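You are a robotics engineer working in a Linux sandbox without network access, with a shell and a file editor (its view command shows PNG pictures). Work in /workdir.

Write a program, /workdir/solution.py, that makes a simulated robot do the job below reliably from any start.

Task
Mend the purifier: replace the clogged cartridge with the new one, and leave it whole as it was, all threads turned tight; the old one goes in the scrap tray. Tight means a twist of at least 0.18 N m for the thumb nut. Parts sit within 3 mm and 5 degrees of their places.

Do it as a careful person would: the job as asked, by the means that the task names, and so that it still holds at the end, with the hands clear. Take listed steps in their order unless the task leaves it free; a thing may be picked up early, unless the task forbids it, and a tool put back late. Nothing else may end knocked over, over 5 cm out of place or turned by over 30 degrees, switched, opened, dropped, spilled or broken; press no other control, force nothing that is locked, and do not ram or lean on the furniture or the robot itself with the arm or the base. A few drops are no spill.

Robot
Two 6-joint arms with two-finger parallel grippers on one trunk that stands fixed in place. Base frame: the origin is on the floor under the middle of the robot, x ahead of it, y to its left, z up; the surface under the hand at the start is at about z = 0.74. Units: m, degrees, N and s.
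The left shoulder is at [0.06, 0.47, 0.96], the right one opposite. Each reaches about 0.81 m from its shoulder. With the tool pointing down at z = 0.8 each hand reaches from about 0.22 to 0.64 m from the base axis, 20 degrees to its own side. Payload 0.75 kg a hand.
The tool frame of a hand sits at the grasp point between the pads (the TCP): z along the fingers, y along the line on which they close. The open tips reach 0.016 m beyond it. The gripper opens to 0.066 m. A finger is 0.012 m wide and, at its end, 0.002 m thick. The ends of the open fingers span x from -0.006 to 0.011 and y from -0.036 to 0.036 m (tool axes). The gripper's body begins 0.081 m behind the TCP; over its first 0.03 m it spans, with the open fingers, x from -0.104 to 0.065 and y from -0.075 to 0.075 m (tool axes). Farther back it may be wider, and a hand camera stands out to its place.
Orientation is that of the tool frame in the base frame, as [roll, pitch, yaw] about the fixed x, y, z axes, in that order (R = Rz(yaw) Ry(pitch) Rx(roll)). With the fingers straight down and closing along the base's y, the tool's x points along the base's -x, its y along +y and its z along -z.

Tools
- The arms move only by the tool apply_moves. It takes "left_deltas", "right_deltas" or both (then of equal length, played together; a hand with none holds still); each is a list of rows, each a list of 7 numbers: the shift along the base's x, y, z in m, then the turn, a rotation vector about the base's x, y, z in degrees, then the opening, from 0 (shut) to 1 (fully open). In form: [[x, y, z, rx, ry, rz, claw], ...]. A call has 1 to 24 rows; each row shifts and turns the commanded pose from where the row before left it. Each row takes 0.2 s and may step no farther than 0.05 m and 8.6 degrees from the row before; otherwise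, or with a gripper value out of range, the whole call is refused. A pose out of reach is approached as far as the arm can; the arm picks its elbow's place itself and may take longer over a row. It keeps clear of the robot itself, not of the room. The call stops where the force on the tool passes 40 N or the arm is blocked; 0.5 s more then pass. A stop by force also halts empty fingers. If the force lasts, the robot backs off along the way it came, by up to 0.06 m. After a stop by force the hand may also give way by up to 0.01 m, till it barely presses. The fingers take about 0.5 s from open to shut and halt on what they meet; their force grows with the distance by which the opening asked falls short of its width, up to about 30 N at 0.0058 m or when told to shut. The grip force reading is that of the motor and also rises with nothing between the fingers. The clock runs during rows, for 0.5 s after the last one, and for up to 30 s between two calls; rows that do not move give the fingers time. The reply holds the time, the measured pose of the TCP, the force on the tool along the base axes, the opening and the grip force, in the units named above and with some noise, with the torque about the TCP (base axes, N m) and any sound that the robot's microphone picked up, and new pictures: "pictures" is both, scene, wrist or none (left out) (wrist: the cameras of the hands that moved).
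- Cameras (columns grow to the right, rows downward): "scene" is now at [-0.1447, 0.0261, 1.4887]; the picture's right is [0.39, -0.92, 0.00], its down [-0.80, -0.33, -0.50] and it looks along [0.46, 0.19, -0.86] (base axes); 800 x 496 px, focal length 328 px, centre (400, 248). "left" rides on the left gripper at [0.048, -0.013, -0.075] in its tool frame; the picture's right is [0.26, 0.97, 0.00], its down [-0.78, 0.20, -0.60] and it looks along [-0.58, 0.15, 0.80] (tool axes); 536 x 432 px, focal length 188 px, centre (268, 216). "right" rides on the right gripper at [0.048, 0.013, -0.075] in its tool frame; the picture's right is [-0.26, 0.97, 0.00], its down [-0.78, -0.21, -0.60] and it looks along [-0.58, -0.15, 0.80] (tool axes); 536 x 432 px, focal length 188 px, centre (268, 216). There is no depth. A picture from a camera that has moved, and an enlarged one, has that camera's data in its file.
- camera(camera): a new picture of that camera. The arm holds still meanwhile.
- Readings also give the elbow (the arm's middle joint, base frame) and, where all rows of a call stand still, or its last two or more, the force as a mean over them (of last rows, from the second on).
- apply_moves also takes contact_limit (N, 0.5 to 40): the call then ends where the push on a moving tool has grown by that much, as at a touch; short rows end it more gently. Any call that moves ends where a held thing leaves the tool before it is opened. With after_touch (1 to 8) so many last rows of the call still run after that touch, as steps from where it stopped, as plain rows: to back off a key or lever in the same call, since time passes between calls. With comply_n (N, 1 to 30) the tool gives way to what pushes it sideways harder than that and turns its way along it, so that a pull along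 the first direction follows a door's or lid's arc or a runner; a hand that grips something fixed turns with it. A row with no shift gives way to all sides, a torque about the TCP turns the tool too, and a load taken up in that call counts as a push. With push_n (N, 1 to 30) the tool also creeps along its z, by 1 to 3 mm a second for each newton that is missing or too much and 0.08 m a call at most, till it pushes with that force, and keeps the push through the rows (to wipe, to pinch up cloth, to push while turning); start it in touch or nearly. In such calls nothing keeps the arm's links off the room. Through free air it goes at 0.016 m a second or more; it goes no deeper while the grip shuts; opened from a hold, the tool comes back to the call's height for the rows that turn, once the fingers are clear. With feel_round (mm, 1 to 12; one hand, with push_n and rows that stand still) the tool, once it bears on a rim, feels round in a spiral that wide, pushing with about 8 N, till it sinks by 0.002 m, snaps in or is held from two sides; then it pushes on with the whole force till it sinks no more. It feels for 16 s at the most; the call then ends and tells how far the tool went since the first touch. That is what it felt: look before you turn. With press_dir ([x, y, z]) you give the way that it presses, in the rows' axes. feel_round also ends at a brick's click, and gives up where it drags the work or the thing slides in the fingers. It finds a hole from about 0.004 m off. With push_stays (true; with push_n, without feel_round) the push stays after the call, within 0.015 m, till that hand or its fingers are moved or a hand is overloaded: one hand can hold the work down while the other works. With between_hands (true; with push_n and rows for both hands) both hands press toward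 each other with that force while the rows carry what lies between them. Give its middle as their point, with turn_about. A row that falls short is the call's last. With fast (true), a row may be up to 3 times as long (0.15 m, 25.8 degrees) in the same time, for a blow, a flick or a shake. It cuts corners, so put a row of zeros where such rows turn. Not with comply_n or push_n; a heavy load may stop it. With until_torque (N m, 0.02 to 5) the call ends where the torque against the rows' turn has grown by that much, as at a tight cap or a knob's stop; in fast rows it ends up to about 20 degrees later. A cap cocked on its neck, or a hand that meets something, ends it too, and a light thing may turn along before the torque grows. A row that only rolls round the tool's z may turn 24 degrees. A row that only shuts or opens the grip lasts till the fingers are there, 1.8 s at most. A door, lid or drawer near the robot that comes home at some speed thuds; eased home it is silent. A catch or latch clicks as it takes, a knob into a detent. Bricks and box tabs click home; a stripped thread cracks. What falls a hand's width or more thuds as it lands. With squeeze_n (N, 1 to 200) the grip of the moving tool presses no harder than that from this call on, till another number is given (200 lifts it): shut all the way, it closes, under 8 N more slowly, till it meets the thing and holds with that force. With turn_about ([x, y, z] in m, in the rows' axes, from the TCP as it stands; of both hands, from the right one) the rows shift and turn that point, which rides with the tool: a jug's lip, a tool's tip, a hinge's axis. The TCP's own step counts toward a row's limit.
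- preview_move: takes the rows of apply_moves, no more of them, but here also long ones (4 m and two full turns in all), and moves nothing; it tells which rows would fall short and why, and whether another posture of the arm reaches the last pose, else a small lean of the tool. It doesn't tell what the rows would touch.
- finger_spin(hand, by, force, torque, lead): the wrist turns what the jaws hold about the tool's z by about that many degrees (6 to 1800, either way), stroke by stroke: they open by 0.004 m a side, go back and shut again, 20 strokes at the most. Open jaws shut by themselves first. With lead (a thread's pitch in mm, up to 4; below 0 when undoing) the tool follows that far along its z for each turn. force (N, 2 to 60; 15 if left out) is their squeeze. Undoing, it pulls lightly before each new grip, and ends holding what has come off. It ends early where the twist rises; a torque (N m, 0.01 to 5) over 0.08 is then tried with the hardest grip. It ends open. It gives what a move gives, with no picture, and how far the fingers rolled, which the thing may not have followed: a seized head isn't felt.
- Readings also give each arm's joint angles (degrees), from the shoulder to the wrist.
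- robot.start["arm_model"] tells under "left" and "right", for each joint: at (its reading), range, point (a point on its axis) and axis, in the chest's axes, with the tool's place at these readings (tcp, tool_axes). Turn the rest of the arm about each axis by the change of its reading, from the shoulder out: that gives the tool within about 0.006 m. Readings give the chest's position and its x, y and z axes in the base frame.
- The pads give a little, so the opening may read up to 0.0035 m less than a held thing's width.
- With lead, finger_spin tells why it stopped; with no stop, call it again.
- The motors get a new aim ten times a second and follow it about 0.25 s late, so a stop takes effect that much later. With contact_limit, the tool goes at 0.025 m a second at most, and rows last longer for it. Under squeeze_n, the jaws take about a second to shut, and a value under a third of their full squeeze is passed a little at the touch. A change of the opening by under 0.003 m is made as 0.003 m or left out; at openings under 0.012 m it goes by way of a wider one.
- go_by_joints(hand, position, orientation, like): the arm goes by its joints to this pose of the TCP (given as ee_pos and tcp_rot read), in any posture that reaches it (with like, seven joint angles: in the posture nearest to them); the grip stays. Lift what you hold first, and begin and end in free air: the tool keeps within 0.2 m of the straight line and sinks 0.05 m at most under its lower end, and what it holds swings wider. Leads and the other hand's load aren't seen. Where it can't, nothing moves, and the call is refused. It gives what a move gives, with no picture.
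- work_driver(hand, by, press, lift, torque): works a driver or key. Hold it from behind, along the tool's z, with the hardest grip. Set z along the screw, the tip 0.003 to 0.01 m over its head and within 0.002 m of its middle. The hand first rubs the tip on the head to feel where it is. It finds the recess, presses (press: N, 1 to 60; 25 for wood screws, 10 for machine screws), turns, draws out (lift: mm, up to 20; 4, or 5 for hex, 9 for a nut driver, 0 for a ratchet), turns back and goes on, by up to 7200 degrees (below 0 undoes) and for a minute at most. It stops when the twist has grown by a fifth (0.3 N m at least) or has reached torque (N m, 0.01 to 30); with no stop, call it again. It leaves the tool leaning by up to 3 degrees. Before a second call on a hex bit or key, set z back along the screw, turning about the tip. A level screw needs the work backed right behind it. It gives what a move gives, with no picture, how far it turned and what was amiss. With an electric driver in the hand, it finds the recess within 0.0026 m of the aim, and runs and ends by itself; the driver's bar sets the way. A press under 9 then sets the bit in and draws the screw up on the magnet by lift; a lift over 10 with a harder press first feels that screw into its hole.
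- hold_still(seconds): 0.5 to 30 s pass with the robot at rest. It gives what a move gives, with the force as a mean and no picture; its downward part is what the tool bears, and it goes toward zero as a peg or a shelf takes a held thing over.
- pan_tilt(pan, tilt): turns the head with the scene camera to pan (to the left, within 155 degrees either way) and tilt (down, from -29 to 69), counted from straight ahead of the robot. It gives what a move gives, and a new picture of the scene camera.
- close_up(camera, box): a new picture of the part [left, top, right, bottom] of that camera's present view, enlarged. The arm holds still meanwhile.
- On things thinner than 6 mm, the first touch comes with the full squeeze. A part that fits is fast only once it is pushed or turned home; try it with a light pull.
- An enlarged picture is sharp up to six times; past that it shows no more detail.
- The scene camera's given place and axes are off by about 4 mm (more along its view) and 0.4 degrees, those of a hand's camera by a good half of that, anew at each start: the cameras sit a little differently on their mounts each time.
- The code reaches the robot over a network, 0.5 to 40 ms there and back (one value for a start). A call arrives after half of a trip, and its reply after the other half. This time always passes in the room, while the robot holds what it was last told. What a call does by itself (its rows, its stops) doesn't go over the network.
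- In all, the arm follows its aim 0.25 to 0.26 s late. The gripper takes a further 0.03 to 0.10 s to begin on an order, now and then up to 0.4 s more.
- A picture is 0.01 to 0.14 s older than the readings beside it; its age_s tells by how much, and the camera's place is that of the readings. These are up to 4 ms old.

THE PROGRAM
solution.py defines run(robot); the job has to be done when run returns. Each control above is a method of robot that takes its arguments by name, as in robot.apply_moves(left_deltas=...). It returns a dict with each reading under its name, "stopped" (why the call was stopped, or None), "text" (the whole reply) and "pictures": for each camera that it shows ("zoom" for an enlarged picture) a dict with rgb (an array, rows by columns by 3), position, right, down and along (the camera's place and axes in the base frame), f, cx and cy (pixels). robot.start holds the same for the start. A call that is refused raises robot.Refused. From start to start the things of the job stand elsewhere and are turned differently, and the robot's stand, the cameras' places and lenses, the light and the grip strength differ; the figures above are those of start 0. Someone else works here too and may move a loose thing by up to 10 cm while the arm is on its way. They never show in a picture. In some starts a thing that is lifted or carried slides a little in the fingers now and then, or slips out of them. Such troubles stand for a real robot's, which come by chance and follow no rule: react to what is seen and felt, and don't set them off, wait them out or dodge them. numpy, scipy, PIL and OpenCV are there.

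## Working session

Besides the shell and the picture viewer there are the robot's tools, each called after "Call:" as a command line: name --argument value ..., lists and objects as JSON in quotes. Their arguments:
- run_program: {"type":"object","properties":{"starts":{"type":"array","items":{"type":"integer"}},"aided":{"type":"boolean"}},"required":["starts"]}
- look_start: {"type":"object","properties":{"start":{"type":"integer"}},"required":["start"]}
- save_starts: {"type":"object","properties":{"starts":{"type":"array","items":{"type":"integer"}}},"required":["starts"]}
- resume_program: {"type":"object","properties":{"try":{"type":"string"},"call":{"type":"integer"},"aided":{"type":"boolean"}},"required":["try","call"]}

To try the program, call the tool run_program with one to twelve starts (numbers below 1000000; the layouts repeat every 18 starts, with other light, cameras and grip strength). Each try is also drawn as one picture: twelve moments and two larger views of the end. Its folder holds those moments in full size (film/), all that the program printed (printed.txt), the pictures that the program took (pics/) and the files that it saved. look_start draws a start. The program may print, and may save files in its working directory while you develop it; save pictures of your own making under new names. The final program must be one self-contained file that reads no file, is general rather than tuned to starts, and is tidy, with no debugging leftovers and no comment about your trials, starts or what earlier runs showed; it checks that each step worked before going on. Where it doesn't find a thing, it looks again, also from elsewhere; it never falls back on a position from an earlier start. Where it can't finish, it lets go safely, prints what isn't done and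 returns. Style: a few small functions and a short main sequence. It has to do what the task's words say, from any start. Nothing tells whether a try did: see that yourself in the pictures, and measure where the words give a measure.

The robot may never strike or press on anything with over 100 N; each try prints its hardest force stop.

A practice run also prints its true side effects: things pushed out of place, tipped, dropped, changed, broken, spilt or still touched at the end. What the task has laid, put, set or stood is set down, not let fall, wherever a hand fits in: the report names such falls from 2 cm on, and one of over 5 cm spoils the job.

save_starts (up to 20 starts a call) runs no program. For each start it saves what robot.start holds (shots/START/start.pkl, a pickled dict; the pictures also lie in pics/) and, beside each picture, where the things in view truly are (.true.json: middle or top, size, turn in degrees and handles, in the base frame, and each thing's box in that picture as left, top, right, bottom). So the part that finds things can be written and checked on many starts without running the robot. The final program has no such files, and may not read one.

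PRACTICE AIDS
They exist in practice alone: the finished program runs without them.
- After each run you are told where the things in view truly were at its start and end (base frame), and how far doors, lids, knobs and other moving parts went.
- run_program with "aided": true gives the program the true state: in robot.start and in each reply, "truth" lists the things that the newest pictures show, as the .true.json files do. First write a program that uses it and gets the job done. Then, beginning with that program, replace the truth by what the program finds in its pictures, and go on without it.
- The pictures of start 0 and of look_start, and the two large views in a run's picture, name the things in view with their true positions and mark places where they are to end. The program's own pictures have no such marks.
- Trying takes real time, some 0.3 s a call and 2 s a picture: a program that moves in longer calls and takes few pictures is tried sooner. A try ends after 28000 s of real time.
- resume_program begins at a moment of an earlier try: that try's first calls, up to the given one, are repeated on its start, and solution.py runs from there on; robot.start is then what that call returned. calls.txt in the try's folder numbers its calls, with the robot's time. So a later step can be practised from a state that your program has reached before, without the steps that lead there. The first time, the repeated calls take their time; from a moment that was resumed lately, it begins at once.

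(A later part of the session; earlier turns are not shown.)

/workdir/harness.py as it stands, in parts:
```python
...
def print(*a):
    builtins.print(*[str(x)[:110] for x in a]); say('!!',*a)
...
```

```bash
cd /workdir && cat part3.py
```

```text
BASE = Shape(CLOSED[:2] + [(35, 22, 30), (4, 30, 142)], 1000 * FOOT.rims)
NUT = Shape([(8.5, 0, 5), (13.5, 5, 15)], [(13.7, 14), (12.9, 15), (4.25, 15), (13.7, 4.5)], [(13.9, 5, 14)])
HOUSING = Shape([(29, 0, 108.5), (27.5, 108, 110)], [(29, 100), (29, 108.5), (27.5, 110), (4.75, 110), (29, 0)],
                [(29, 0, 108.5)])
BLOCK = Shape([(20, 0, 22)], [(20, 22), (20, 0), (4.75, 20.5), (6.4, 22)], [(20, 0, 22)])
RING = Shape([(17, 0, 8)], [(17, 8), (17, 0), (5.8, 8)])
CARTRIDGE = Shape([(20, 0, 6), (19, 6, 54), (20, 54, 60)],
                  [(20, 60), (20, 54), (20, 6), (20, 0), (6.4, 60), (6.4, 0)], [(19.5, 6, 54)])
LOOKOUTS = [(0.31, 0.10, 0.0), (0.36, 0.22, 0.2), (0.33, 0.34, 0.0), (0.40, 0.40, 0.1), (0.28, 0.22, -0.1)]
TRUNK = (0.0, 0.0, 0.185, 0.87)
MEETING = np.array([0.31, 0.0, 1.03])
NUDGES = [0.0007 * np.sqrt(k) * np.array([np.cos(2.4 * k), np.sin(2.4 * k), 0]) for k in range(16)]
SEEN = 0.42
FOUND = 0.6
STROKE = 158
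TIGHT = 0.3
LEAD = 0.00125 * 2 * STROKE / 360


class Part:
    """A part: its height on the purifier, the height at which the pads take it, and where it is now."""

    def __init__(self, name, shape, seat, hold, pad_x=0.003):
        self.name, self.shape, self.seat, self.hold = name, shape, seat, hold
        self.radius, _, self.height = shape.solids.max(0)
        self.width, self.opening = 2 * self.radius, min(2 * self.radius + 0.016, OPEN)
        self.pad = np.array([pad_x, 0.0, 0.010])
        self.foot, self.axes, self.spot = None, np.eye(3), None
        self.in_hand, self.lean, self.lift = None, 0.0, 0.0

    @property
    def middle(self):
        return self.foot + self.axes[:, 2] * self.height / 2

    @property
    def lying(self):
        return abs(self.axes[2, 2]) < 0.5

    def tcp(self, R):
        return self.foot + self.axes[:, 2] * self.hold - R @ self.pad

    def flip(self):
        self.foot, self.axes = self.foot + self.axes[:, 2] * self.height, self.axes * [1, -1, -1]

    def ride(self, arm):
        """Take the pose that the hand gives it."""
        p, R = arm.pose
        self.foot, self.axes = p + R @ self.in_hand[0], R @ self.in_hand[1]

    @property
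    def across(self):
        return abs(self.in_hand[1][2, 2]) < 0.5

    def sit_in(self, arm):
        p, R = arm.pose
        self.in_hand = (self.foot - p) @ R, R.T @ self.axes


class Bench:
    """What is known of the table and the things on it."""

    def __init__(self, robot):
        self.robot, self.arms = robot, [Arm(robot, "left"), Arm(robot, "right")]
        self.body = Part("purifier", FOOT, 0.0, 0.0)
        self.nut = Part("thumb nut", NUT, 0.132, 0.0125, pad_x=0.0)
        self.housing = Part("housing with its lid", HOUSING, 0.022, 0.094)
        self.block = Part("carbon block", BLOCK, 0.098, 0.0115)
        self.ring = Part("centring ring", RING, 0.090, 0.009)
        self.old = Part("clogged cartridge", CARTRIDGE, 0.030, 0.045)
        self.new = Part("new cartridge", CARTRIDGE, 0.030, 0.045)
        self.stack = [self.old, self.ring, self.block, self.housing, self.nut]
        self.loose = []
        self.worker = self.spout = self.room = self.tray = None
        self.lean = 0.0

    def nearest_arm(self, p):
        return min(self.arms, key=lambda arm: np.linalg.norm(p - arm.points[1]))

    def other(self, arm):
        return self.arms[arm is self.arms[0]]

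    def holder(self, part):
        return next((arm for arm in self.arms if arm.load is part), None)

    def place_stack(self):
        for part in self.stack:
            part.foot, part.axes = self.body.foot + UP * (part.seat + part.lift), np.eye(3)

    def shape(self):
        """The purifier with the parts that are on it now; those that have play on the rod only hide its edges."""
        shape = BASE
        for part in self.stack:
            solid = Shape([1000 * np.array([part.radius, 0, part.height + 0.01 * (part is self.nut)])], [])
            shape = shape.under(HOUSING if part is self.housing else solid, part.seat)
        return shape

    def obstacles(self):
        """Upright cylinders as x, y, radius and top."""
        rows = [TRUNK] + [(*self.body.foot[:2], radius, TABLE + top) for radius, _, top in self.shape().solids]
        rows += [(x, y, 0.008, z + 0.005) for x, y, z in self.spout[8::2] + self.body.foot]
        rows += [(*part.middle[:2], part.radius + 0.015 * part.lying, part.foot[2] + part.height) for part in self.loose]
        return np.array(rows)


def hand_points(opening):
    """Points on the fingers and on the underside of the gripper's body, in tool axes."""
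    finger = np.concatenate([np.linspace(FINGER[a], FINGER[b], 7) for a, b in ((2, 9), (3, 5), (0, 8), (1, 4), (5, 9))])
    finger = finger + [0, opening / 2, 0]
    x, y = np.meshgrid(np.linspace(-0.104, 0.065, 11), np.linspace(-0.075, 0.075, 10))
    return np.r_[finger, finger * [1, -1, 1], np.c_[x.ravel(), y.ravel(), np.full(x.size, -0.078)]]


def posture(bench, arm, part, point, lean, rise=0.06, headings=None):
    """The margin and the tool axes of the best way to bring the pads to this point and lift them from it."""
    if headings is None:
        headings = arm.bearing(point) + np.radians(np.arange(-135, 136, 15))
    R = np.array([tool_axes(heading, lean) for heading in headings])
    p = point - R @ part.pad
    things = bench.obstacles()
    things = things[np.linalg.norm(things[:, :2] - point[:2], axis=1) > 0.02]
    X = (hand_points(part.opening) @ R.transpose(0, 2, 1) + p[:, None])[:, :, None]
    clear = np.maximum(np.linalg.norm(X[..., :2] - things[:, :2], axis=-1) - things[:, 2], X[..., 2] - things[:, 3])
    spare = np.minimum(arm.spare_reach(p, R), arm.spare_reach(p + UP * rise, R))
    awkward = np.abs((headings - arm.bearing(point) + np.pi) % (2 * np.pi) - np.pi)
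    margin = np.minimum(clear.min((1, 2)), spare + 0.01).clip(max=0.025) - 0.003 * awkward - (awkward > 2.6)
    return margin.max(), R[margin.argmax()]


def rod_posture(bench, part, lean):
    point = bench.body.foot + UP * (part.seat + part.hold)
    return posture(bench, bench.worker, part, point, lean, ROD + 0.01 - part.seat)


def free_spot(bench, arm, part, lean, booked=()):
    """The place on the bare table where this hand has the most room for this part."""
    choice = (-1.0, None)
    others = [(other, other.middle) for other in bench.loose] + [(other, other.spot) for other in booked]
    for spot, room in zip(GRID[::2, ::2].reshape(-1, 3), bench.room[::2, ::2].ravel()):
        margins = [0.025, room - part.radius - 0.015, spot[0] - 0.225, 0.25 * (0.60 - spot[0]),
                   np.linalg.norm(spot - arm.points[1]) - 0.31]
        for other, place in others:
            gap = 0.055 if {part, other} == {bench.housing, bench.block} else 0.02
            margins.append(np.linalg.norm((spot - place)[:2]) - part.radius - other.radius - gap)
        penalty = 0.02 * np.linalg.norm(spot - arm.points[1])
        if min(margins) - penalty > max(choice[0], -0.03):
            margin = min(*margins, posture(bench, arm, part, spot + UP * part.hold, lean, 0.165)[0])
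            choice = best([choice, (margin - penalty, spot)])
    if choice[0] < -0.025:
        raise Trouble(f"there is no room for the {part.name}")
    return choice[1]


def wide_views(bench, arm, near=None, count=len(LOOKOUTS)):
    """Pictures of the table from one place after another, the first from over this point."""
    poses = [(np.array([x, y * arm.sign, 1.06]), tool_axes(0, lean)) for x, y, lean in LOOKOUTS[:count]]
    if near is not None:
        R = tool_axes(arm.bearing(near))
        poses.insert(0, (arm.within_reach(np.r_[near[:2], 1.05] + 0.02 * R[:, 0], R), R))
    for p, R in poses:
        arm.travel(p, R)
        yield arm.look()


def lies(bench, part, point):
    """The poses in which a part may rest over this point of the table, each with the slack of its level and tilt."""
    yield point + UP * 0.006, np.eye(3), *((0.02, 0.05) if part is bench.body else (0.008, 0.003))
    if part is bench.ring:
        yield point + UP * bench.block.height, np.eye(3), 0.005, 0.003
    if part.shape is CARTRIDGE:
        for heading in np.radians(np.arange(0, 180, 30)):
            axis = np.array([np.cos(heading), np.sin(heading), 0])
            foot = point + UP * part.radius - axis * part.height / 2
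            yield foot, np.c_[UP, np.cross(axis, UP), axis], 0.005, (0.2, 0.003)


def examine(bench, view, part, point):
    """Quality, foot and axes of each way that the part may rest there; a fit that is much hidden counts less."""
    cover = None if part is bench.body else (bench.shape(), bench.body.foot, np.eye(3))
    for p, R, depth, tilt in lies(bench, part, point):
        quality, p, R = fit(view, part.shape, p, R, 0.025, depth, tilt, cover)
        shown = len(trace(view, part.shape, p, R, cover)[0]) / len(part.shape.outline((view.eye - p) @ R)[0])
        yield quality * min(1.0, shown / 0.7), p, R


def find(bench, part):
    """Search the table for a part, with one hand's camera and then the other's."""
    first = bench.arms[0] if part.foot is None else bench.nearest_arm(part.foot)
    known = [other for other in [bench.body] + bench.loose if other is not part and other.foot is not None
             and {part, other} != {bench.ring, bench.block}]
    for arm in (first, bench.other(first)):
        bench.other(arm).withdraw()
        for view in wide_views(bench, arm, part.foot):
            points = [point for point in patches(view, part.radius, min(part.height / 2, 0.03))
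                      if all(np.linalg.norm((point - other.middle)[:2]) > other.radius + 0.01 for other in known)]
            for point in points[:4]:
                quality, foot, axes = best(examine(bench, arm.look(point + UP * 0.03, part.radius + 0.04), part, point))
                if quality > FOUND:
                    part.foot, part.axes = foot, axes
                    return
    raise Trouble(f"the {part.name} is nowhere to be seen")


def find_tray(bench):
    for arm in bench.arms[::-1]:
        for view in wide_views(bench, arm, bench.tray):
            middle, inside = tray_middle(view)
            if inside > 0.045:
                bench.tray = middle
                return arm.withdraw()
        arm.withdraw()
    raise Trouble("the scrap tray is nowhere to be seen")


def calibrate(bench, arm):
    """Look at the closed purifier from four sides and fit the arm's joint offsets to what shows."""
    foot, views = bench.body.foot, []
    bench.other(arm).withdraw()
    for back, side, height in ((0.07, 0.0, 0.27), (0.04, 0.6, 0.22), (0.04, -0.6, 0.22), (0.03, 0.0, 0.2)):
        R = tool_axes(arm.bearing(foot) + side)
        p = arm.within_reach(foot + UP * height + (back + 0.02) * R[:, 0], R)
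        arm.travel(p, R)
        arm.play([[0, 0, 0, 0, 0, 0, arm.claw]])
        views.append(arm.look([foot + UP * 0.02, foot + UP * 0.13], 0.07))
        sights = [(view, *fit_whole(view, foot)) for view in views]
        sights = [(view, p, R) for view, quality, p, R in sights if quality > FOUND]
        if sights:
            foot = calibrate_joints(arm, sights)
        for view in views:
            view.place()
    if len(sights) < 2:
        raise Trouble("the purifier does not show clearly")
    return foot, views


def reconcile(arms, feet):
    """Turn each arm's reckoning about its first joint till both put the purifier at the same place."""
    levers = np.array([np.cross(arm.axes[0], foot - arm.points[0]) for arm, foot in zip(arms, feet)])
    turns = np.linalg.solve(levers[:, :2].T * [1, -1], (feet[1] - feet[0])[:2])
    for arm, angle in zip(arms, turns):
        arm.offsets[0] += angle
    return feet[1] + levers[1] * turns[1]


def survey(bench):
    """Calibrate both arms on the purifier, then find the free table, the tray and the new cartridge."""
    for arm in sorted(bench.arms, key=lambda arm: -arm.sign * arm.pose[0][1]):
        arm.withdraw()
    for arm in bench.arms:
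        calibrate_camera(arm)
    find(bench, bench.body)
    bench.worker = bench.nearest_arm(bench.body.foot)
    arms = bench.other(bench.worker), bench.worker
    feet, views = zip(*(calibrate(bench, arm) for arm in arms))
    bench.spout = find_spout(views[1], feet[1])
    bench.body.foot = reconcile(arms, feet)
    leans = np.radians([0, 6, 12, 18, 24])
    bench.lean = max(leans, key=lambda lean: min(rod_posture(bench, bench.housing, lean)[0], 0.012) - 0.001 * lean)
    bench.room = room_on_table(list(wide_views(bench, bench.worker, count=3)))
    bench.worker.withdraw()
    find_tray(bench)
    find(bench, bench.new)
    bench.loose = [bench.new]


def see_purifier(bench, reach=0.008):
    """Correct the purifier's place at the height of the rod's tip; it slides easily."""
    arm, body, cover = bench.worker, bench.body, None
    if arm.load:
        arm.load.ride(arm)
        cover = arm.load.shape, arm.load.foot, arm.load.axes
    view = arm.look([body.foot + UP * 0.02, body.foot + UP * 0.08], 0.06)
    quality, foot, axes = fit(view, bench.shape(), body.foot, reach=reach, depth=0.002, tilt=0.004, cover=cover)
    if quality < SEEN:
        raise Trouble("the purifier is not where it was")
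    body.foot = foot + (axes[:, 2] - UP) * 0.13
    bench.place_stack()


def see(arm, part, reach, depth=0.003, tilt=0.003):
    """Correct a part's pose from a new picture; false if it is not there."""
    view = arm.look([part.foot, part.foot + part.axes[:, 2] * part.height], part.radius + reach)
    quality, foot, axes = fit(view, part.shape, part.foot, part.axes, reach, depth, tilt)
    if quality > SEEN:
        part.foot, part.axes = foot, axes
    return quality > SEEN


def see_held(arm):
    """Measure how the load sits between the fingers; it may have slid."""
    part = arm.load
    part.ride(arm)
    if see(arm, part, 0.006, 0.004, 0.03 if part.height > 0.04 else 0.005):
        part.sit_in(arm)


def shut_on(arm, part):
    """Shut the fingers and make sure by their gap that they hold this part."""
    if arm.support > TOUCH:
        raise Trouble(f"the fingers bear on something before they have the {part.name}")
    arm.grip(0)
    if not -0.0045 < arm.width - part.width < 0.002:
        raise Trouble(f"the fingers missed the {part.name}")


def take(bench, arm, part):
    shut_on(arm, part)
    part.sit_in(arm)
    part.in_hand[0][1] = -part.in_hand[1][1, 2] * part.hold
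    arm.load = part
    for group in (bench.stack, bench.loose):
        if part in group:
            group.remove(part)


def let_go(arm):
    part, arm.load = arm.load, None
    part.ride(arm)
    if arm.support > TOUCH:
        arm.move(*arm.pose, touch=True)
    arm.grip(part.opening)


def grasp_posture(bench, arm, part):
    if part in bench.stack:
        part.lean = bench.lean
        return rod_posture(bench, part, part.lean)[1]
    if not part.lying:
        part.lean = bench.lean * (arm is bench.worker and part is not bench.nut)
        return posture(bench, arm, part, part.foot + UP * part.hold, part.lean)[1]
    part.lean, axis = 0.0, part.axes[:, 2]
    heading = np.arctan2(axis[1], axis[0])
    R = posture(bench, arm, part, part.middle, 0.0, headings=heading + np.array([0, np.pi]))[1]
    if R[:, 0] @ axis > 0:
        part.flip()
    return R


def pick(bench, arm, part):
    """Come down on a part, looking at it on the way, take it and lift it clear."""
    on_rod = part in bench.stack
    bench.place_stack()
    bench.other(arm).withdraw()
    arm.grip(part.opening)
    for back, reach in ((0.10, 0.025), (0.032, 0.006)):
        R = grasp_posture(bench, arm, part)
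        arm.travel(arm.within_reach(part.tcp(R) - back * R[:, 2], R), R)
        if on_rod:
            see_purifier(bench, reach)
        elif not see(arm, part, reach, tilt=(0.1, 0.003) if part.lying else 0.003):
            raise Trouble(f"the {part.name} is not where it was")
    R = grasp_posture(bench, arm, part) if part.lying else R
    for back in (0.016, 0.004, 0.0):
        arm.go(part.tcp(R) - back * R[:, 2], R, step=0.006)
    arm.trim(part.tcp(R), np.zeros(3), level=True)
    take(bench, arm, part)
    rise = ROD + 0.01 - part.seat if on_rod else 0.03
    arm.go(arm.pose[0] + UP * rise, R, step=0.008, touch=True)


def hand_over(bench, giver):
    """Pass a cartridge to the other hand, which takes it by the free end."""
    part, taker = giver.load, bench.other(giver)
    toward = np.array([0.0, giver.sign, 0.0])
    taker.withdraw()
    taker.grip(OPEN)
    sideways = [tool_axes(-arm.sign * np.pi / 2, np.pi / 2) @ turn(UP * arm.sign * roll)
                for arm, roll in ((giver, -np.pi / 2), (taker, np.pi))]
    R = tool_axes(giver.sign * np.pi / 2) if part.across else sideways[0]
    R = align(R @ part.in_hand[1][:, 2], toward) @ R
    giver.travel(MEETING - toward * part.height / 2 - R @ part.in_hand[0], R)
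    part.ride(giver)
    part.flip()
    for back, reach, depth in ((0.11, 0.04, 0.03), (0.06, 0.008, 0.005), (0.032, 0.005, 0.003)):
        R = align(sideways[1][:, 2], -part.axes[:, 2]) @ sideways[1]
        taker.go(part.tcp(R) - back * R[:, 2], R)
        if not see(taker, part, reach, depth, 0.05):
            raise Trouble(f"the {taker.side} hand does not see the {part.name} that it is to take")
    for back in (0.016, 0.0):
        taker.go(part.tcp(R) - back * R[:, 2], R, step=0.006)
    take(bench, taker, part)
    giver.load, part.lean = None, 0.0
    giver.grip(OPEN)
    p, R = giver.pose
    giver.go(p - 0.07 * R[:, 2], R, step=0.012)
    giver.withdraw()


def pass_to(bench, arm, part):
    """Hand a cartridge over till this hand has it by one end."""
    while bench.holder(part) is not arm or part.across:
        hand_over(bench, bench.holder(part))


def upright(part, R):
    """These tool axes, turned so that the held part stands straight."""
    return align(R @ part.in_hand[1][:, 2], UP) @ R


def lower(arm, foot, R, beyond):
    """Let the load down in short steps till something bears it; how far above this point its foot is then."""
    goal, z = foot - R @ arm.load.in_hand[0], arm.pose[0][2]
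    while z > goal[2] - beyond and arm.support < TOUCH:
        z -= 0.0025 if arm.support < 0.6 * TOUCH else 0.001
        if not arm.move(np.r_[goal[:2], z], R, touch=True):
            break
    return arm.pose[0][2] - goal[2]


def set_down(bench, arm, spot):
    """Stand the load on this spot, let go, and look that it stands."""
    part = arm.load
    R = posture(bench, arm, part, spot + UP * part.hold, part.lean)[1]
    arm.travel(spot + UP * 0.04 - R @ part.in_hand[0], R)
    see_held(arm)
    R = upright(part, R)
    arm.go(spot + UP * 0.011 - R @ part.in_hand[0], R, step=0.007)
    arm.trim(spot, part.in_hand[0])
    lower(arm, spot, R, 0.016)
    let_go(arm)
    part.axes = np.eye(3)
    bench.loose.append(part)
    arm.go(arm.pose[0] - 0.045 * R[:, 2], R, step=0.01)
    if not see(arm, part, 0.008):
        raise Trouble(f"the {part.name} does not stand where it was put")


def park(bench, part):
    set_down(bench, bench.worker, bench.block.foot + UP * bench.block.height if part is bench.ring else part.spot)


def book_spots(bench):
    booked = []
    for part in (bench.block, bench.housing, bench.nut):
        part.spot = free_spot(bench, bench.worker, part, bench.lean * (part is not bench.nut), booked)
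        booked.append(part)


def make_ready(bench, part):
    """Stand a cartridge that lies on its side, or that is out of reach, before the working hand."""
    if not bench.holder(part):
        reach = posture(bench, bench.worker, part, part.foot + UP * part.hold, bench.lean)[0]
        if part in bench.stack or reach > 0 and not part.lying:
            return
        pick(bench, bench.nearest_arm(part.foot), part)
    pass_to(bench, bench.worker, part)
    set_down(bench, bench.worker, free_spot(bench, bench.worker, part, 0.0))


def scrap(bench, part):
    """Stand the old cartridge in the tray, with whichever hand reaches there."""
    arm = bench.nearest_arm(bench.tray)
    pass_to(bench, arm, part)
    for view in wide_views(bench, arm, bench.tray + 0.06 * unit((bench.tray - arm.points[1]) * [1, 1, 0])):
        middle, inside = tray_middle(view)
        if inside > 0.04:
            bench.tray = middle
            set_down(bench, arm, middle)
            return arm.withdraw()
    raise Trouble("the scrap tray is nowhere to be seen")


def over_rod(bench, R, stages):
    """Bring the load's hole over the rod, down through these heights of its foot; the tool axes for it."""
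    arm, part = bench.worker, bench.worker.load
    arm.travel(arm.within_reach(bench.body.foot + UP * (ROD + 0.025) - R @ part.in_hand[0], R), R)
    see_held(arm)
    R = upright(part, R)
    for height, reach in zip(stages, (0.025, 0.004, 0.004)):
        see_purifier(bench, reach)
        arm.go(bench.body.foot + UP * height - R @ part.in_hand[0], R, step=0.006)
    return R


def slide_on(bench, R, entry):
    """Lower the load to its seat; where it catches, lift it a little and try beside that place."""
    arm, part, gap = bench.worker, bench.worker.load, 1.0
    for nudge in NUDGES:
        seat = bench.body.foot + UP * part.seat + nudge
        if gap > entry - part.seat - 0.004:
            arm.trim(seat, part.in_hand[0] + part.in_hand[1][:, 2] * (ROD - entry))
        swing = align(UP, UP - nudge / part.height * (gap < 0.012))
        gap = lower(arm, seat, swing @ R, 0.012)
        if gap < (0.0055 if part is bench.housing else 0.015):
            return
        arm.move(arm.pose[0] + UP * 0.005, R, touch=True)
        see_held(arm)
        see_purifier(bench)
    raise Trouble(f"the {part.name} does not go down the rod")


def is_seated(bench, part):
    """Look from over the rod whether a part sits at its place."""
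    arm = bench.worker
    R = rod_posture(bench, part, bench.lean)[1]
    arm.travel(arm.within_reach(bench.body.foot + UP * (ROD + 0.03) - R @ part.pad, R), R)
    see_purifier(bench, 0.025)
    seat = part.foot[2]
    return see(arm, part, 0.004) and part.foot[2] < seat + 0.004


def thread(bench, part):
    """Put the held part back on the rod, and look that it sits at its place."""
    arm = bench.worker
    entry = ROD - 0.094 * (part is bench.housing)
    R = over_rod(bench, rod_posture(bench, part, part.lean)[1], (ROD + 0.014, entry + 0.012, entry + 0.006))
    slide_on(bench, R, entry)
    let_go(arm)
    bench.stack.append(part)
    arm.go(arm.pose[0] + UP * max(0.03, TABLE + ROD + 0.025 - arm.pose[0][2]), R, step=0.012)
    if not is_seated(bench, part):
        raise Trouble(f"the {part.name} does not sit at its place")


def hover_over_nut(bench):
    arm, nut = bench.worker, bench.nut
    R = tool_axes(arm.bearing(nut.foot))
    bench.other(arm).withdraw()
    arm.grip(nut.opening)
    arm.travel(arm.within_reach(nut.tcp(R) + UP * 0.05, R), R)
    see_purifier(bench, 0.025)
    arm.go(nut.tcp(R) + UP * 0.014, R, step=0.008)
    arm.go(nut.tcp(R), R, step=0.006)


def grip_nut(bench, twist):
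    """Roll the open hand to this twist, centre it on the nut and close it."""
    arm, nut = bench.worker, bench.nut
    bench.place_stack()
    if arm.adrift or np.linalg.norm(nut.tcp(arm.pose[1]) - arm.pose[0]) > 0.01:
        hover_over_nut(bench)
    arm.roll(twist - arm.twist)
    see_purifier(bench)
    if see(arm, nut, 0.004):
        nut.lift = (nut.lift + nut.foot[2] - bench.body.foot[2] - nut.seat) / 2
        bench.place_stack()
    R = tool_axes(arm.bearing(nut.foot) + np.radians(twist))
    if np.linalg.norm(nut.tcp(R) - arm.pose[0]) + 0.15 * np.hypot(*arm.pose[1][:2, 2]) > 0.005:
        arm.move(nut.tcp(R), R)
    arm.trim(nut.tcp(R), np.zeros(3), level=True)
    shut_on(arm, nut)


def comes_away(arm):
    """Pull lightly on what the fingers hold: true if it follows, else the hand eases back."""
    p, R = arm.pose
    for rise in np.arange(0.001, 0.013, 0.0015):
        arm.move(p + UP * rise, R, touch=True)
        if arm.support < -7.0:
            break
        if arm.pose[0][2] > p[2] + 0.0055:
            return True
    arm.move(p, R, touch=True)
    return False


def unscrew(bench):
    """Turn the nut off, stroke by stroke, till it follows a light pull."""
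    arm, nut = bench.worker, bench.nut
    for _ in range(16):
        grip_nut(bench, -STROKE)
        nut.sit_in(arm)
        arm.roll(2 * STROKE)
        nut.lift += LEAD
        if nut.lift > 0.0055 and comes_away(arm) and arm.width > nut.width - 0.006:
            arm.load = nut
            return bench.stack.remove(nut)
        arm.grip(nut.opening)
    raise Trouble("the thumb nut does not come off")


def start_nut(bench, nut):
    """Set the held nut on the rod's tip and turn it till its thread holds against a light pull."""
    arm = bench.worker
    for nudge in NUDGES[::2]:
        R = over_rod(bench, tool_axes(arm.bearing(bench.body.foot) + np.radians(STROKE)), (ROD + 0.012, ROD + 0.005))
        arm.trim(bench.body.foot + nudge, nut.in_hand[0])
        lower(arm, bench.body.foot + UP * ROD + nudge, R, 0.012)
        arm.roll(-STROKE - arm.twist, step=12)
        if not comes_away(arm):
            let_go(arm)
            nut.lift = 0.007
            return bench.stack.append(nut)
    raise Trouble("the thumb nut does not take the thread")


def tighten(bench):
    """Run the nut down, slowly near its seat, and turn on till the wrist reads well over the twist asked."""
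    arm, nut = bench.worker, bench.nut
    for _ in range(16):
        grip_nut(bench, STROKE)
        stopped = not arm.roll(-STROKE - arm.twist, step=3 if nut.lift < 0.0035 else 15, until_torque=0.2)
        for _ in range(10):
            if arm.torque > TIGHT or not stopped and arm.torque < 0.12:
                break
            arm.roll(-1.5)
        tight = arm.torque > TIGHT
        nut.lift -= LEAD * (not stopped)
        arm.grip(nut.opening)
        if tight and nut.lift > 0.005:
            raise Trouble("the thumb nut jams above its seat")
        if tight:
            return
    raise Trouble("the thumb nut does not get tight")


def carry(bench, part, deliver):
    """Take a part from wherever it is now, unless a hand has it already, and deliver it."""
    if deliver is thread and part in bench.stack and is_seated(bench, part):
        return
    if part is bench.nut and part in bench.stack:
        unscrew(bench)
    if part is bench.new:
        make_ready(bench, part)
    if not bench.holder(part):
        pick(bench, bench.nearest_arm(part.foot) if part is bench.old and part in bench.loose else bench.worker, part)
    deliver(bench, part)


def back_off(bench, arm):
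    """After a mishap: note where a lost load must have gone, and get the hand clear."""
    if arm.lost_load:
        part = arm.load
        let_go(arm)
        on_rod = np.linalg.norm((part.foot - bench.body.foot)[:2]) < 0.008 and part.foot[2] < TABLE + ROD + 0.012
        (bench.stack if on_rod else bench.loose).append(part)
        part.foot, part.axes = np.r_[part.foot[:2], TABLE], np.eye(3)
    if not arm.load and arm.claw < 0.5:
        arm.grip(max(0.045, arm.width + 0.012))
    p, R = arm.pose
    if p[2] < 1.0 and R[2, 2] < -0.7:
        arm.move(p + UP * 0.05, R, step=0.012, touch=True)
    elif R[2, 2] > -0.7 and not arm.load:
        arm.move(p - 0.05 * R[:, 2], R, step=0.012, touch=True)


def persist(bench, part, step):
    """Run a step; after a mishap, look for its part again and start the step anew."""
    for attempt in range(5):
        try:
            if attempt:
                for arm in bench.arms:
                    back_off(bench, arm)
                if part in bench.loose:
                    find(bench, part)
                elif attempt > 1 and bench.worker:
                    find(bench, bench.body)
                if attempt > 2 and part in bench.stack and not is_seated(bench, part):
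                    bench.stack.remove(part)
                    bench.loose.append(part)
                    find(bench, part)
            return step()
        except (Trouble, bench.robot.Refused) as trouble:
            print("Mishap:", trouble)
    raise Trouble("the mishaps go on")


def clear_hands(bench):
    """Stand whatever a hand still holds on the table, and take both hands away."""
    for arm in bench.arms:
        try:
            if arm.load:
                back_off(bench, arm)
            if arm.load:
                set_down(bench, arm, free_spot(bench, arm, arm.load, arm.load.lean))
        except (Trouble, bench.robot.Refused) as trouble:
            print("Mishap:", trouble)
        try:
            back_off(bench, arm)
            arm.withdraw()
        except (Trouble, bench.robot.Refused) as trouble:
            print("Mishap:", trouble)


def steps(bench):
    """The job as a list of steps: what each is, the part that it concerns, and how it is done."""
    def moving(words, parts, deliver):
        return [(words.format(part.name), part, partial(carry, bench, part, deliver)) for part in parts]

    return [("look the table over", None, partial(survey, bench)),
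            ("stand the new cartridge ready", bench.new, partial(make_ready, bench, bench.new)),
            ("find room for the parts", None, partial(book_spots, bench)),
            *moving("take the {} off", (bench.nut, bench.housing, bench.block, bench.ring), park),
            *moving("put the {} in the scrap tray", (bench.old,), scrap),
            *moving("put the {} on", (bench.new, bench.ring, bench.block, bench.housing), thread),
            *moving("start the {} on its thread", (bench.nut,), start_nut),
            ("turn the thumb nut tight", bench.nut, partial(tighten, bench))]


def run(robot):
    bench = Bench(robot)
    todo = steps(bench)
    try:
        while todo:
            persist(bench, *todo[0][1:])
            todo.pop(0)
    except Trouble:
        print("Not done:", "; ".join(step[0] for step in todo))
    clear_hands(bench)
```

```bash
cd /workdir && cat > dev/t33.py <<'E'
import json,glob,re,collections,numpy as np
acc=collections.defaultdict(list)
for d in sorted(glob.glob('../runs/017_*')):
    print(d)
    for l in open(d+'/out.txt'):
        if 'STROKE' in l:
            j=json.loads(l[l.index('['):]); print('  ',j[0],j[1],j[2],round(j[3]*1000,1),round(j[4]*1000,1),j[5],round(j[6],1))
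            acc[(j[0],j[1])].append(j[2])
        elif 'BREAK' in l: print('  ',l.strip())
for k,v in sorted(acc.items()):
    v=np.array(v); slip=((v[:,4]+44*k[1]+180)%360-180)
    print(k,len(v),'xy',np.hypot(v[:,0],v[:,1]).mean().round(1),'yaw',np.abs(v[:,2]).mean().round(1),'slip',np.abs(slip).mean().round(),(np.abs(slip)>15).sum())
E
cd dev && python t33.py
```

```text
../runs/017_start109
   BREAK -0.07
   BREAK -0.05
   BREAK -0.07
   BREAK -0.03
   first 1 [0.0, 0.0, 0.0, 2.0, -48.0] 26.8 27.4 8.7 881.0
   first 1 [0.0, 0.0, 0.0, 1.0, 316.0] 26.2 26.8 7.8 882.0
   first 1 [0.0, 0.0, 0.0, 1.0, -58.0] 26.8 26.8 6.7 883.0
   p0s4 -1 [0.0, 0.0, 0.0, -1.0, 45.0] 26.2 26.8 5.5 882.0
   p0s4 1 [0.0, 0.0, 0.0, 1.0, -47.0] 26.2 26.8 5.0 883.0
   p0s4 -1 [0.0, 0.0, 0.0, -1.0, 46.0] 26.4 26.8 4.7 882.0
   p0s4 1 [1.0, 0.0, 0.0, 1.0, -44.0] 26.2 26.8 5.4 883.0
   p0s7 -1 [-2.0, 0.0, -2.0, -1.0, 45.0] 26.1 26.7 8.4 882.0
   p0s7 1 [0.0, 0.0, 0.0, 1.0, -45.0] 26.2 26.8 8.2 883.0
   p0s7 -1 [-1.0, 0.0, 0.0, -1.0, 46.0] 26.2 26.8 8.3 882.0
   p0s7 1 [0.0, 0.0, 0.0, 1.0, -47.0] 26.1 26.7 8.6 883.0
   p0s11 -1 [-4.0, 0.0, -4.0, -1.0, 46.0] 26.2 26.7 11.3 882.0
   p0s11 1 [0.0, 0.0, 0.0, 1.0, -46.0] 26.2 26.7 11.0 883.0
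   p0s11 -1 [-4.0, 1.0, -4.0, -1.0, 45.0] 26.2 26.7 11.4 882.0
   p0s11 1 [0.0, 0.0, 0.0, 1.0, -46.0] 26.2 26.7 11.5 883.0
   p2s4 -1 [0.0, 0.0, 0.0, -1.0, 46.0] 26.2 26.8 5.3 882.0
   p2s4 1 [0.0, 0.0, 0.0, 1.0, -45.0] 26.2 26.8 4.9 883.0
   p2s4 -1 [0.0, 0.0, 0.0, -1.0, 46.0] 26.2 27.0 5.8 882.0
   p2s4 1 [0.0, 0.0, 0.0, 1.0, -46.0] 26.2 26.8 4.9 883.0
   p2s7 -1 [-5.0, 0.0, -5.0, -1.0, 46.0] 26.2 26.8 8.1 882.0
   p2s7 1 [0.0, 0.0, 0.0, 1.0, -45.0] 26.2 26.8 8.1 883.0
   p2s7 -1 [0.0, 0.0, 0.0, -1.0, 45.0] 26.2 26.8 7.9 882.0
   p2s7 1 [0.0, 1.0, 0.0, 1.0, -45.0] 26.2 26.8 8.0 883.0
   p2s11 -1 [-7.0, 2.0, -7.0, -1.0, 45.0] 26.2 26.7 11.2 882.0
   p2s11 1 [0.0, 0.0, 0.0, 1.0, -46.0] 26.2 26.7 11.5 883.0
   p2s11 -1 [0.0, 0.0, 0.0, -1.0, 45.0] 26.2 26.7 11.5 882.0
   p2s11 1 [0.0, 0.0, 0.0, 1.0, -45.0] 26.2 26.7 11.1 883.0
../runs/017_start119
   BREAK -0.07
   BREAK -0.06
   BREAK -0.03
   BREAK -0.02
   first 1 [-1.0, -2.0, 3.0, 2.0, -48.0] 26.0 26.7 8.8 881.0
   first 1 [0.0, 0.0, 0.0, 1.0, -39.0] 26.9 27.3 10.3 882.0
   first 1 [0.0, -1.0, 0.0, 0.0, 208.0] 26.2 8.4 2.7 882.0
   p0s4 1 [0.0, 0.0, 0.0, 1.0, -49.0] 26.2 26.9 5.1 883.0
   p0s4 -1 [0.0, 0.0, 0.0, -1.0, 50.0] 26.2 27.1 5.6 882.0
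   p0s4 1 [0.0, 0.0, 0.0, 1.0, -51.0] 26.2 26.9 5.1 883.0
   p0s4 -1 [0.0, 0.0, 0.0, -1.0, 49.0] 26.2 26.9 5.5 882.0
   p0s7 1 [0.0, 0.0, 0.0, 1.0, -47.0] 26.2 26.7 8.0 883.0
   p0s7 -1 [0.0, 0.0, 0.0, -2.0, 48.0] 26.0 26.7 8.2 882.0
   p0s7 1 [0.0, 0.0, 0.0, 1.0, -54.0] 26.2 26.7 8.5 883.0
   p0s7 -1 [0.0, -1.0, 0.0, 0.0, -108.0] 26.2 7.1 3.8 883.0
   p0s11 -1 [0.0, 0.0, 0.0, -1.0, 47.0] 26.7 27.1 10.7 882.0
   p0s11 1 [0.0, 0.0, 0.0, 1.0, -53.0] 26.9 26.7 9.8 883.0
   p0s11 -1 [0.0, 0.0, 1.0, 0.0, -28.0] 25.8 3.2 0.0 883.0
   p0s11 -1 [0.0, 0.0, 0.0, -1.0, 43.0] 26.2 26.7 11.0 882.0
   p2s4 1 [2.0, -7.0, 0.0, 3.0, 60.0] 26.2 0.0 6.4 885.0
   p2s4 -1 [0.0, 0.0, 0.0, -1.0, 54.0] 26.7 27.1 4.3 881.0
   p2s4 1 [0.0, 0.0, 0.0, 1.0, -44.0] 26.2 26.9 5.6 882.0
   p2s4 1 [-1.0, -2.0, 3.0, 0.0, 57.0] 26.9 12.0 10.4 882.0
   p2s7 1 [0.0, 0.0, 0.0, 1.0, -59.0] 26.7 26.9 6.7 883.0
   p2s7 -1 [0.0, 0.0, 0.0, -1.0, 46.0] 26.2 26.7 8.5 882.0
   p2s7 1 [0.0, 0.0, 0.0, 1.0, -46.0] 26.0 26.7 8.8 883.0
   p2s7 -1 [0.0, 0.0, 0.0, -1.0, 45.0] 26.2 26.7 8.3 882.0
   p2s11 1 [0.0, 0.0, 0.0, 1.0, -45.0] 26.0 26.7 11.4 883.0
   p2s11 -1 [0.0, 0.0, 0.0, -1.0, 46.0] 26.2 26.7 10.9 882.0
   p2s11 1 [0.0, 0.0, 0.0, 1.0, -46.0] 26.0 26.7 11.1 883.0
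   p2s11 -1 [0.0, 0.0, 0.0, -1.0, 45.0] 26.2 26.7 11.2 882.0
../runs/017_start121
   BREAK -0.03
   BREAK -0.05
   BREAK -0.08
   BREAK -0.03
   first 1 [0.0, 0.0, 0.0, 2.0, -44.0] 26.2 26.7 8.3 881.0
   first 1 [0.0, 0.0, 0.0, 1.0, -57.0] 26.5 26.7 7.0 882.0
   first 1 [-1.0, 0.0, 1.0, 0.0, 85.0] 26.5 16.0 1.9 882.0
   p0s4 1 [0.0, 0.0, 0.0, 1.0, -63.0] 26.2 27.5 3.3 883.0
   p0s4 -1 [0.0, 0.0, 0.0, -1.0, 63.0] 26.7 27.0 5.1 882.0
   p0s4 1 [0.0, -1.0, 0.0, 0.0, 131.0] 26.0 8.5 2.2 882.0
   p0s4 1 [0.0, 0.0, 0.0, 1.0, -221.0] 26.5 26.7 4.2 883.0
   p0s7 -1 [0.0, 0.0, 0.0, -1.0, 47.0] 27.0 27.5 8.6 882.0
   p0s7 1 [0.0, 0.0, 0.0, 1.0, -43.0] 26.5 27.0 8.3 883.0
   p0s7 -1 [0.0, 0.0, 0.0, -1.0, 57.0] 26.5 26.7 7.2 882.0
   p0s7 1 [0.0, 0.0, 0.0, 1.0, -52.0] 26.2 26.7 8.2 883.0
   p0s11 -1 [0.0, 0.0, 0.0, -1.0, 46.0] 26.2 26.5 11.8 882.0
   p0s11 1 [0.0, 0.0, 0.0, 1.0, -46.0] 26.0 26.5 11.4 883.0
   p0s11 -1 [0.0, 0.0, 0.0, -1.0, 47.0] 26.2 26.5 11.1 882.0
   p0s11 1 [0.0, 0.0, 0.0, 1.0, -45.0] 26.2 26.5 10.9 883.0
   p2s4 -1 [0.0, 0.0, 0.0, -1.0, 47.0] 26.2 26.7 4.9 882.0
   p2s4 1 [0.0, 0.0, 0.0, 1.0, -47.0] 26.0 26.7 6.0 883.0
   p2s4 -1 [0.0, 0.0, 0.0, -1.0, 46.0] 26.2 26.7 5.2 882.0
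   p2s4 1 [0.0, 0.0, 0.0, 1.0, 274.0] 26.0 26.2 3.4 883.0
   p2s7 -1 [0.0, 0.0, 0.0, -1.0, -311.0] 27.0 27.2 7.9 882.0
   p2s7 1 [0.0, 0.0, 0.0, 1.0, 316.0] 26.5 27.2 8.3 883.0
   p2s7 -1 [0.0, 0.0, 0.0, -1.0, -310.0] 26.5 26.7 6.6 882.0
   p2s7 1 [0.0, 0.0, 0.0, 1.0, 316.0] 26.0 26.7 8.6 883.0
   p2s11 -1 [0.0, 0.0, -1.0, -1.0, -315.0] 26.2 26.5 11.4 882.0
   p2s11 1 [0.0, 0.0, 1.0, 1.0, 315.0] 26.0 26.5 11.6 883.0
   p2s11 -1 [0.0, 0.0, 0.0, -1.0, -315.0] 26.0 26.5 11.1 882.0
   p2s11 1 [0.0, 0.0, 0.0, 1.0, 315.0] 26.0 26.5 11.4 883.0
../runs/017_start124
   BREAK -0.06
   BREAK -0.03
   BREAK -0.04
   BREAK -0.04
   first 1 [0.0, 0.0, 0.0, 2.0, -46.0] 26.4 26.7 8.6 881.0
   first 1 [0.0, 0.0, 0.0, 1.0, -47.0] 27.1 27.4 8.6 882.0
   first 1 [0.0, 0.0, 0.0, 1.0, -43.0] 26.4 26.7 8.4 883.0
   p0s4 -1 [0.0, 0.0, 0.0, -1.0, 47.0] 26.4 27.1 5.2 882.0
   p0s4 1 [0.0, 0.0, 0.0, 1.0, 312.0] 26.4 27.1 6.0 883.0
   p0s4 -1 [0.0, 0.0, 0.0, -1.0, 48.0] 26.4 27.1 5.7 882.0
   p0s4 1 [0.0, 0.0, 0.0, 1.0, -47.0] 26.4 27.1 5.3 883.0
   p0s7 -1 [0.0, 0.0, 0.0, -1.0, 46.0] 26.1 26.7 8.4 882.0
   p0s7 1 [0.0, 0.0, 0.0, 1.0, -46.0] 26.4 26.7 8.5 883.0
   p0s7 -1 [0.0, 0.0, 0.0, -1.0, 46.0] 26.4 26.7 8.6 882.0
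   p0s7 1 [0.0, 0.0, 0.0, 1.0, -46.0] 26.4 26.7 8.3 883.0
   p0s11 -1 [0.0, 0.0, 0.0, -1.0, 45.0] 26.1 26.7 11.1 882.0
   p0s11 1 [0.0, 0.0, 0.0, 1.0, -45.0] 26.4 26.7 11.7 883.0
   p0s11 -1 [-2.0, 0.0, -1.0, -1.0, 44.0] 26.4 26.7 11.5 882.0
   p0s11 1 [0.0, 0.0, 0.0, 1.0, -45.0] 26.4 26.7 11.3 883.0
   p2s4 -1 [0.0, 0.0, 0.0, -1.0, 74.0] 26.4 25.7 2.1 882.0
   p2s4 1 [0.0, 0.0, 0.0, 1.0, 282.0] 26.4 16.8 3.9 883.0
   p2s4 -1 [0.0, 0.0, 0.0, -1.0, -312.0] 26.4 27.1 5.3 882.0
   p2s4 1 [0.0, 0.0, 0.0, 1.0, -46.0] 26.4 27.1 5.5 883.0
   p2s7 -1 [-4.0, 0.0, -5.0, -1.0, 46.0] 26.4 26.7 8.1 882.0
   p2s7 1 [0.0, 0.0, 0.0, 1.0, -47.0] 26.4 26.7 8.0 883.0
   p2s7 -1 [-5.0, 1.0, -4.0, -1.0, 46.0] 26.4 26.7 8.4 882.0
   p2s7 1 [0.0, 0.0, 0.0, 1.0, 313.0] 26.4 26.7 8.6 883.0
   p2s11 -1 [-6.0, 2.0, -6.0, -1.0, -314.0] 26.4 26.7 10.9 882.0
   p2s11 1 [1.0, 2.0, 3.0, 1.0, -46.0] 26.4 26.7 11.9 883.0
   p2s11 -1 [-5.0, 3.0, -6.0, -1.0, 46.0] 26.4 26.7 11.7 882.0
   p2s11 1 [1.0, 2.0, 2.0, 1.0, -46.0] 26.4 26.7 11.8 883.0
../runs/017_start127
   BREAK -0.05
   BREAK -0.05
   BREAK -0.04
   BREAK -0.02
   first 1 [0.0, 0.0, 0.0, 2.0, -49.0] 27.0 27.5 8.6 881.0
   first 1 [0.0, 0.0, 0.0, 1.0, 316.0] 26.1 26.7 8.0 882.0
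   first 1 [0.0, 0.0, 0.0, 1.0, -57.0] 27.0 27.0 6.3 883.0
   p0s4 -1 [0.0, 0.0, 0.0, -1.0, 46.0] 26.1 26.7 6.0 882.0
   p0s4 1 [0.0, 0.0, 0.0, 1.0, -50.0] 26.1 27.0 5.8 883.0
   p0s4 -1 [0.0, 0.0, 0.0, -1.0, 49.0] 26.1 26.7 4.9 882.0
   p0s4 1 [0.0, 0.0, 0.0, 0.0, -215.0] 26.1 25.5 3.7 882.0
   p0s7 1 [0.0, 0.0, 0.0, 1.0, -43.0] 26.1 26.7 8.3 883.0
   p0s7 -1 [0.0, 0.0, 0.0, -1.0, 46.0] 26.1 26.7 8.5 882.0
   p0s7 1 [0.0, 0.0, 0.0, 1.0, -45.0] 26.1 26.7 8.7 883.0
   p0s7 -1 [0.0, 1.0, 0.0, -1.0, 46.0] 26.1 26.7 9.3 882.0
   p0s11 1 [0.0, 0.0, 0.0, 1.0, -46.0] 26.1 26.7 11.1 883.0
   p0s11 -1 [0.0, 0.0, 0.0, -1.0, 45.0] 26.1 26.7 11.4 882.0
   p0s11 1 [0.0, 0.0, 0.0, 1.0, -46.0] 26.1 26.7 11.1 883.0
   p0s11 -1 [0.0, 0.0, 0.0, -1.0, 46.0] 26.1 26.7 12.2 882.0
   p2s4 1 [0.0, -1.0, 0.0, 1.0, -46.0] 26.1 26.7 5.3 883.0
   p2s4 -1 [0.0, 0.0, 0.0, -1.0, 48.0] 26.4 27.0 5.4 882.0
   p2s4 1 [0.0, 0.0, 0.0, 1.0, -47.0] 26.1 26.7 5.4 883.0
   p2s4 -1 [0.0, 0.0, 0.0, -1.0, 46.0] 26.1 26.7 5.9 882.0
   p2s7 1 [0.0, 0.0, 0.0, 1.0, -45.0] 26.1 26.7 8.0 883.0
   p2s7 -1 [0.0, 0.0, 0.0, -1.0, 45.0] 26.1 26.7 8.6 882.0
   p2s7 1 [0.0, 0.0, 0.0, 1.0, -46.0] 26.1 26.7 8.5 883.0
   p2s7 -1 [0.0, 0.0, 0.0, -1.0, 45.0] 26.1 26.7 8.2 882.0
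   p2s11 1 [0.0, 0.0, 0.0, 1.0, -44.0] 26.1 26.7 11.4 883.0
   p2s11 -1 [0.0, 0.0, 0.0, -1.0, 45.0] 26.1 26.7 11.8 882.0
   p2s11 1 [0.0, 0.0, 0.0, 1.0, -46.0] 26.1 26.7 11.3 883.0
   p2s11 -1 [-2.0, 1.0, -1.0, -1.0, 45.0] 26.1 26.7 11.6 882.0
../runs/017_start134
   BREAK -0.08
   BREAK -0.01
   BREAK -0.03
   BREAK -0.06
   first 1 [0.0, 0.0, 0.0, 1.0, -58.0] 27.0 26.7 6.1 880.0
   first 1 [0.0, 0.0, 0.0, 2.0, -60.0] 27.0 27.0 6.9 882.0
   first 1 [0.0, 0.0, 0.0, 1.0, 299.0] 27.0 26.7 5.9 883.0
   p0s4 -1 [0.0, -1.0, 0.0, -2.0, -313.0] 26.2 27.0 5.6 881.0
   p0s4 1 [0.0, 0.0, 0.0, 2.0, 315.0] 26.2 27.0 5.3 883.0
   p0s4 -1 [-3.0, -1.0, -3.0, -2.0, -314.0] 26.2 27.0 5.7 881.0
   p0s4 1 [0.0, 0.0, 0.0, 2.0, 315.0] 26.2 27.0 5.0 883.0
   p0s7 -1 [-7.0, -2.0, -6.0, -1.0, -315.0] 26.2 26.7 8.7 882.0
   p0s7 1 [0.0, 0.0, 0.0, 2.0, 315.0] 26.2 26.7 8.1 883.0
   p0s7 -1 [0.0, 0.0, 0.0, -1.0, -313.0] 26.2 27.0 4.9 882.0
   p0s7 1 [0.0, 0.0, 0.0, 1.0, 313.0] 26.2 26.7 8.1 883.0
   p0s11 -1 [-7.0, -1.0, -7.0, -1.0, -314.0] 26.2 26.7 12.1 882.0
   p0s11 1 [0.0, 0.0, 0.0, 1.0, 315.0] 26.2 26.7 11.0 883.0
   p0s11 -1 [0.0, 0.0, 0.0, -1.0, -315.0] 26.2 26.7 11.2 882.0
   p0s11 1 [0.0, 0.0, 0.0, 1.0, 315.0] 26.2 26.7 11.6 883.0
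   p2s4 -1 [0.0, 0.0, 0.0, -1.0, -313.0] 26.2 27.0 5.0 882.0
   p2s4 1 [0.0, 0.0, 0.0, 1.0, 317.0] 26.2 27.0 4.9 883.0
   p2s4 -1 [0.0, 0.0, 0.0, -1.0, -314.0] 26.2 27.0 5.1 882.0
   p2s4 1 [0.0, 1.0, 0.0, 1.0, 284.0] 26.2 25.9 2.3 883.0
   p2s7 -1 [-7.0, -1.0, -7.0, -2.0, 45.0] 26.2 27.0 8.8 881.0
   p2s7 1 [0.0, 0.0, 0.0, 2.0, -43.0] 26.2 26.7 8.0 883.0
   p2s7 -1 [-5.0, 1.0, -5.0, -2.0, 44.0] 26.2 26.7 8.5 881.0
   p2s7 1 [0.0, 0.0, 0.0, 2.0, -46.0] 26.2 26.7 8.1 883.0
   p2s11 -1 [-7.0, 1.0, -7.0, -2.0, 46.0] 26.2 26.7 11.7 881.0
   p2s11 1 [0.0, 0.0, 0.0, 2.0, -44.0] 26.2 26.7 11.5 883.0
   p2s11 -1 [-5.0, 2.0, -6.0, -1.0, 45.0] 26.2 26.7 11.7 882.0
   p2s11 1 [3.0, 12.0, 13.0, 1.0, -44.0] 26.2 26.7 11.3 883.0
('first', 1) 18 xy 0.2 yaw 0.2 slip 19.0 4
('p0s11', -1) 13 xy 1.3 yaw 1.3 slip 7.0 1
('p0s11', 1) 11 xy 0.0 yaw 0.0 slip 2.0 0
('p0s4', -1) 11 xy 0.4 yaw 0.3 slip 5.0 1
('p0s4', 1) 13 xy 0.2 yaw 0.0 slip 44.0 4
('p0s7', -1) 12 xy 1.0 yaw 0.7 slip 16.0 1
('p0s7', 1) 12 xy 0.0 yaw 0.0 slip 3.0 0
('p2s11', -1) 12 xy 2.8 yaw 2.8 slip 1.0 0
('p2s11', 1) 12 xy 1.4 yaw 1.6 slip 1.0 0
('p2s4', -1) 11 xy 0.0 yaw 0.0 slip 6.0 1
('p2s4', 1) 13 xy 0.9 yaw 0.2 slip 25.0 5
('p2s7', -1) 12 xy 2.2 yaw 2.2 slip 2.0 0
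('p2s7', 1) 12 xy 0.1 yaw 0.0 slip 3.0 0
```

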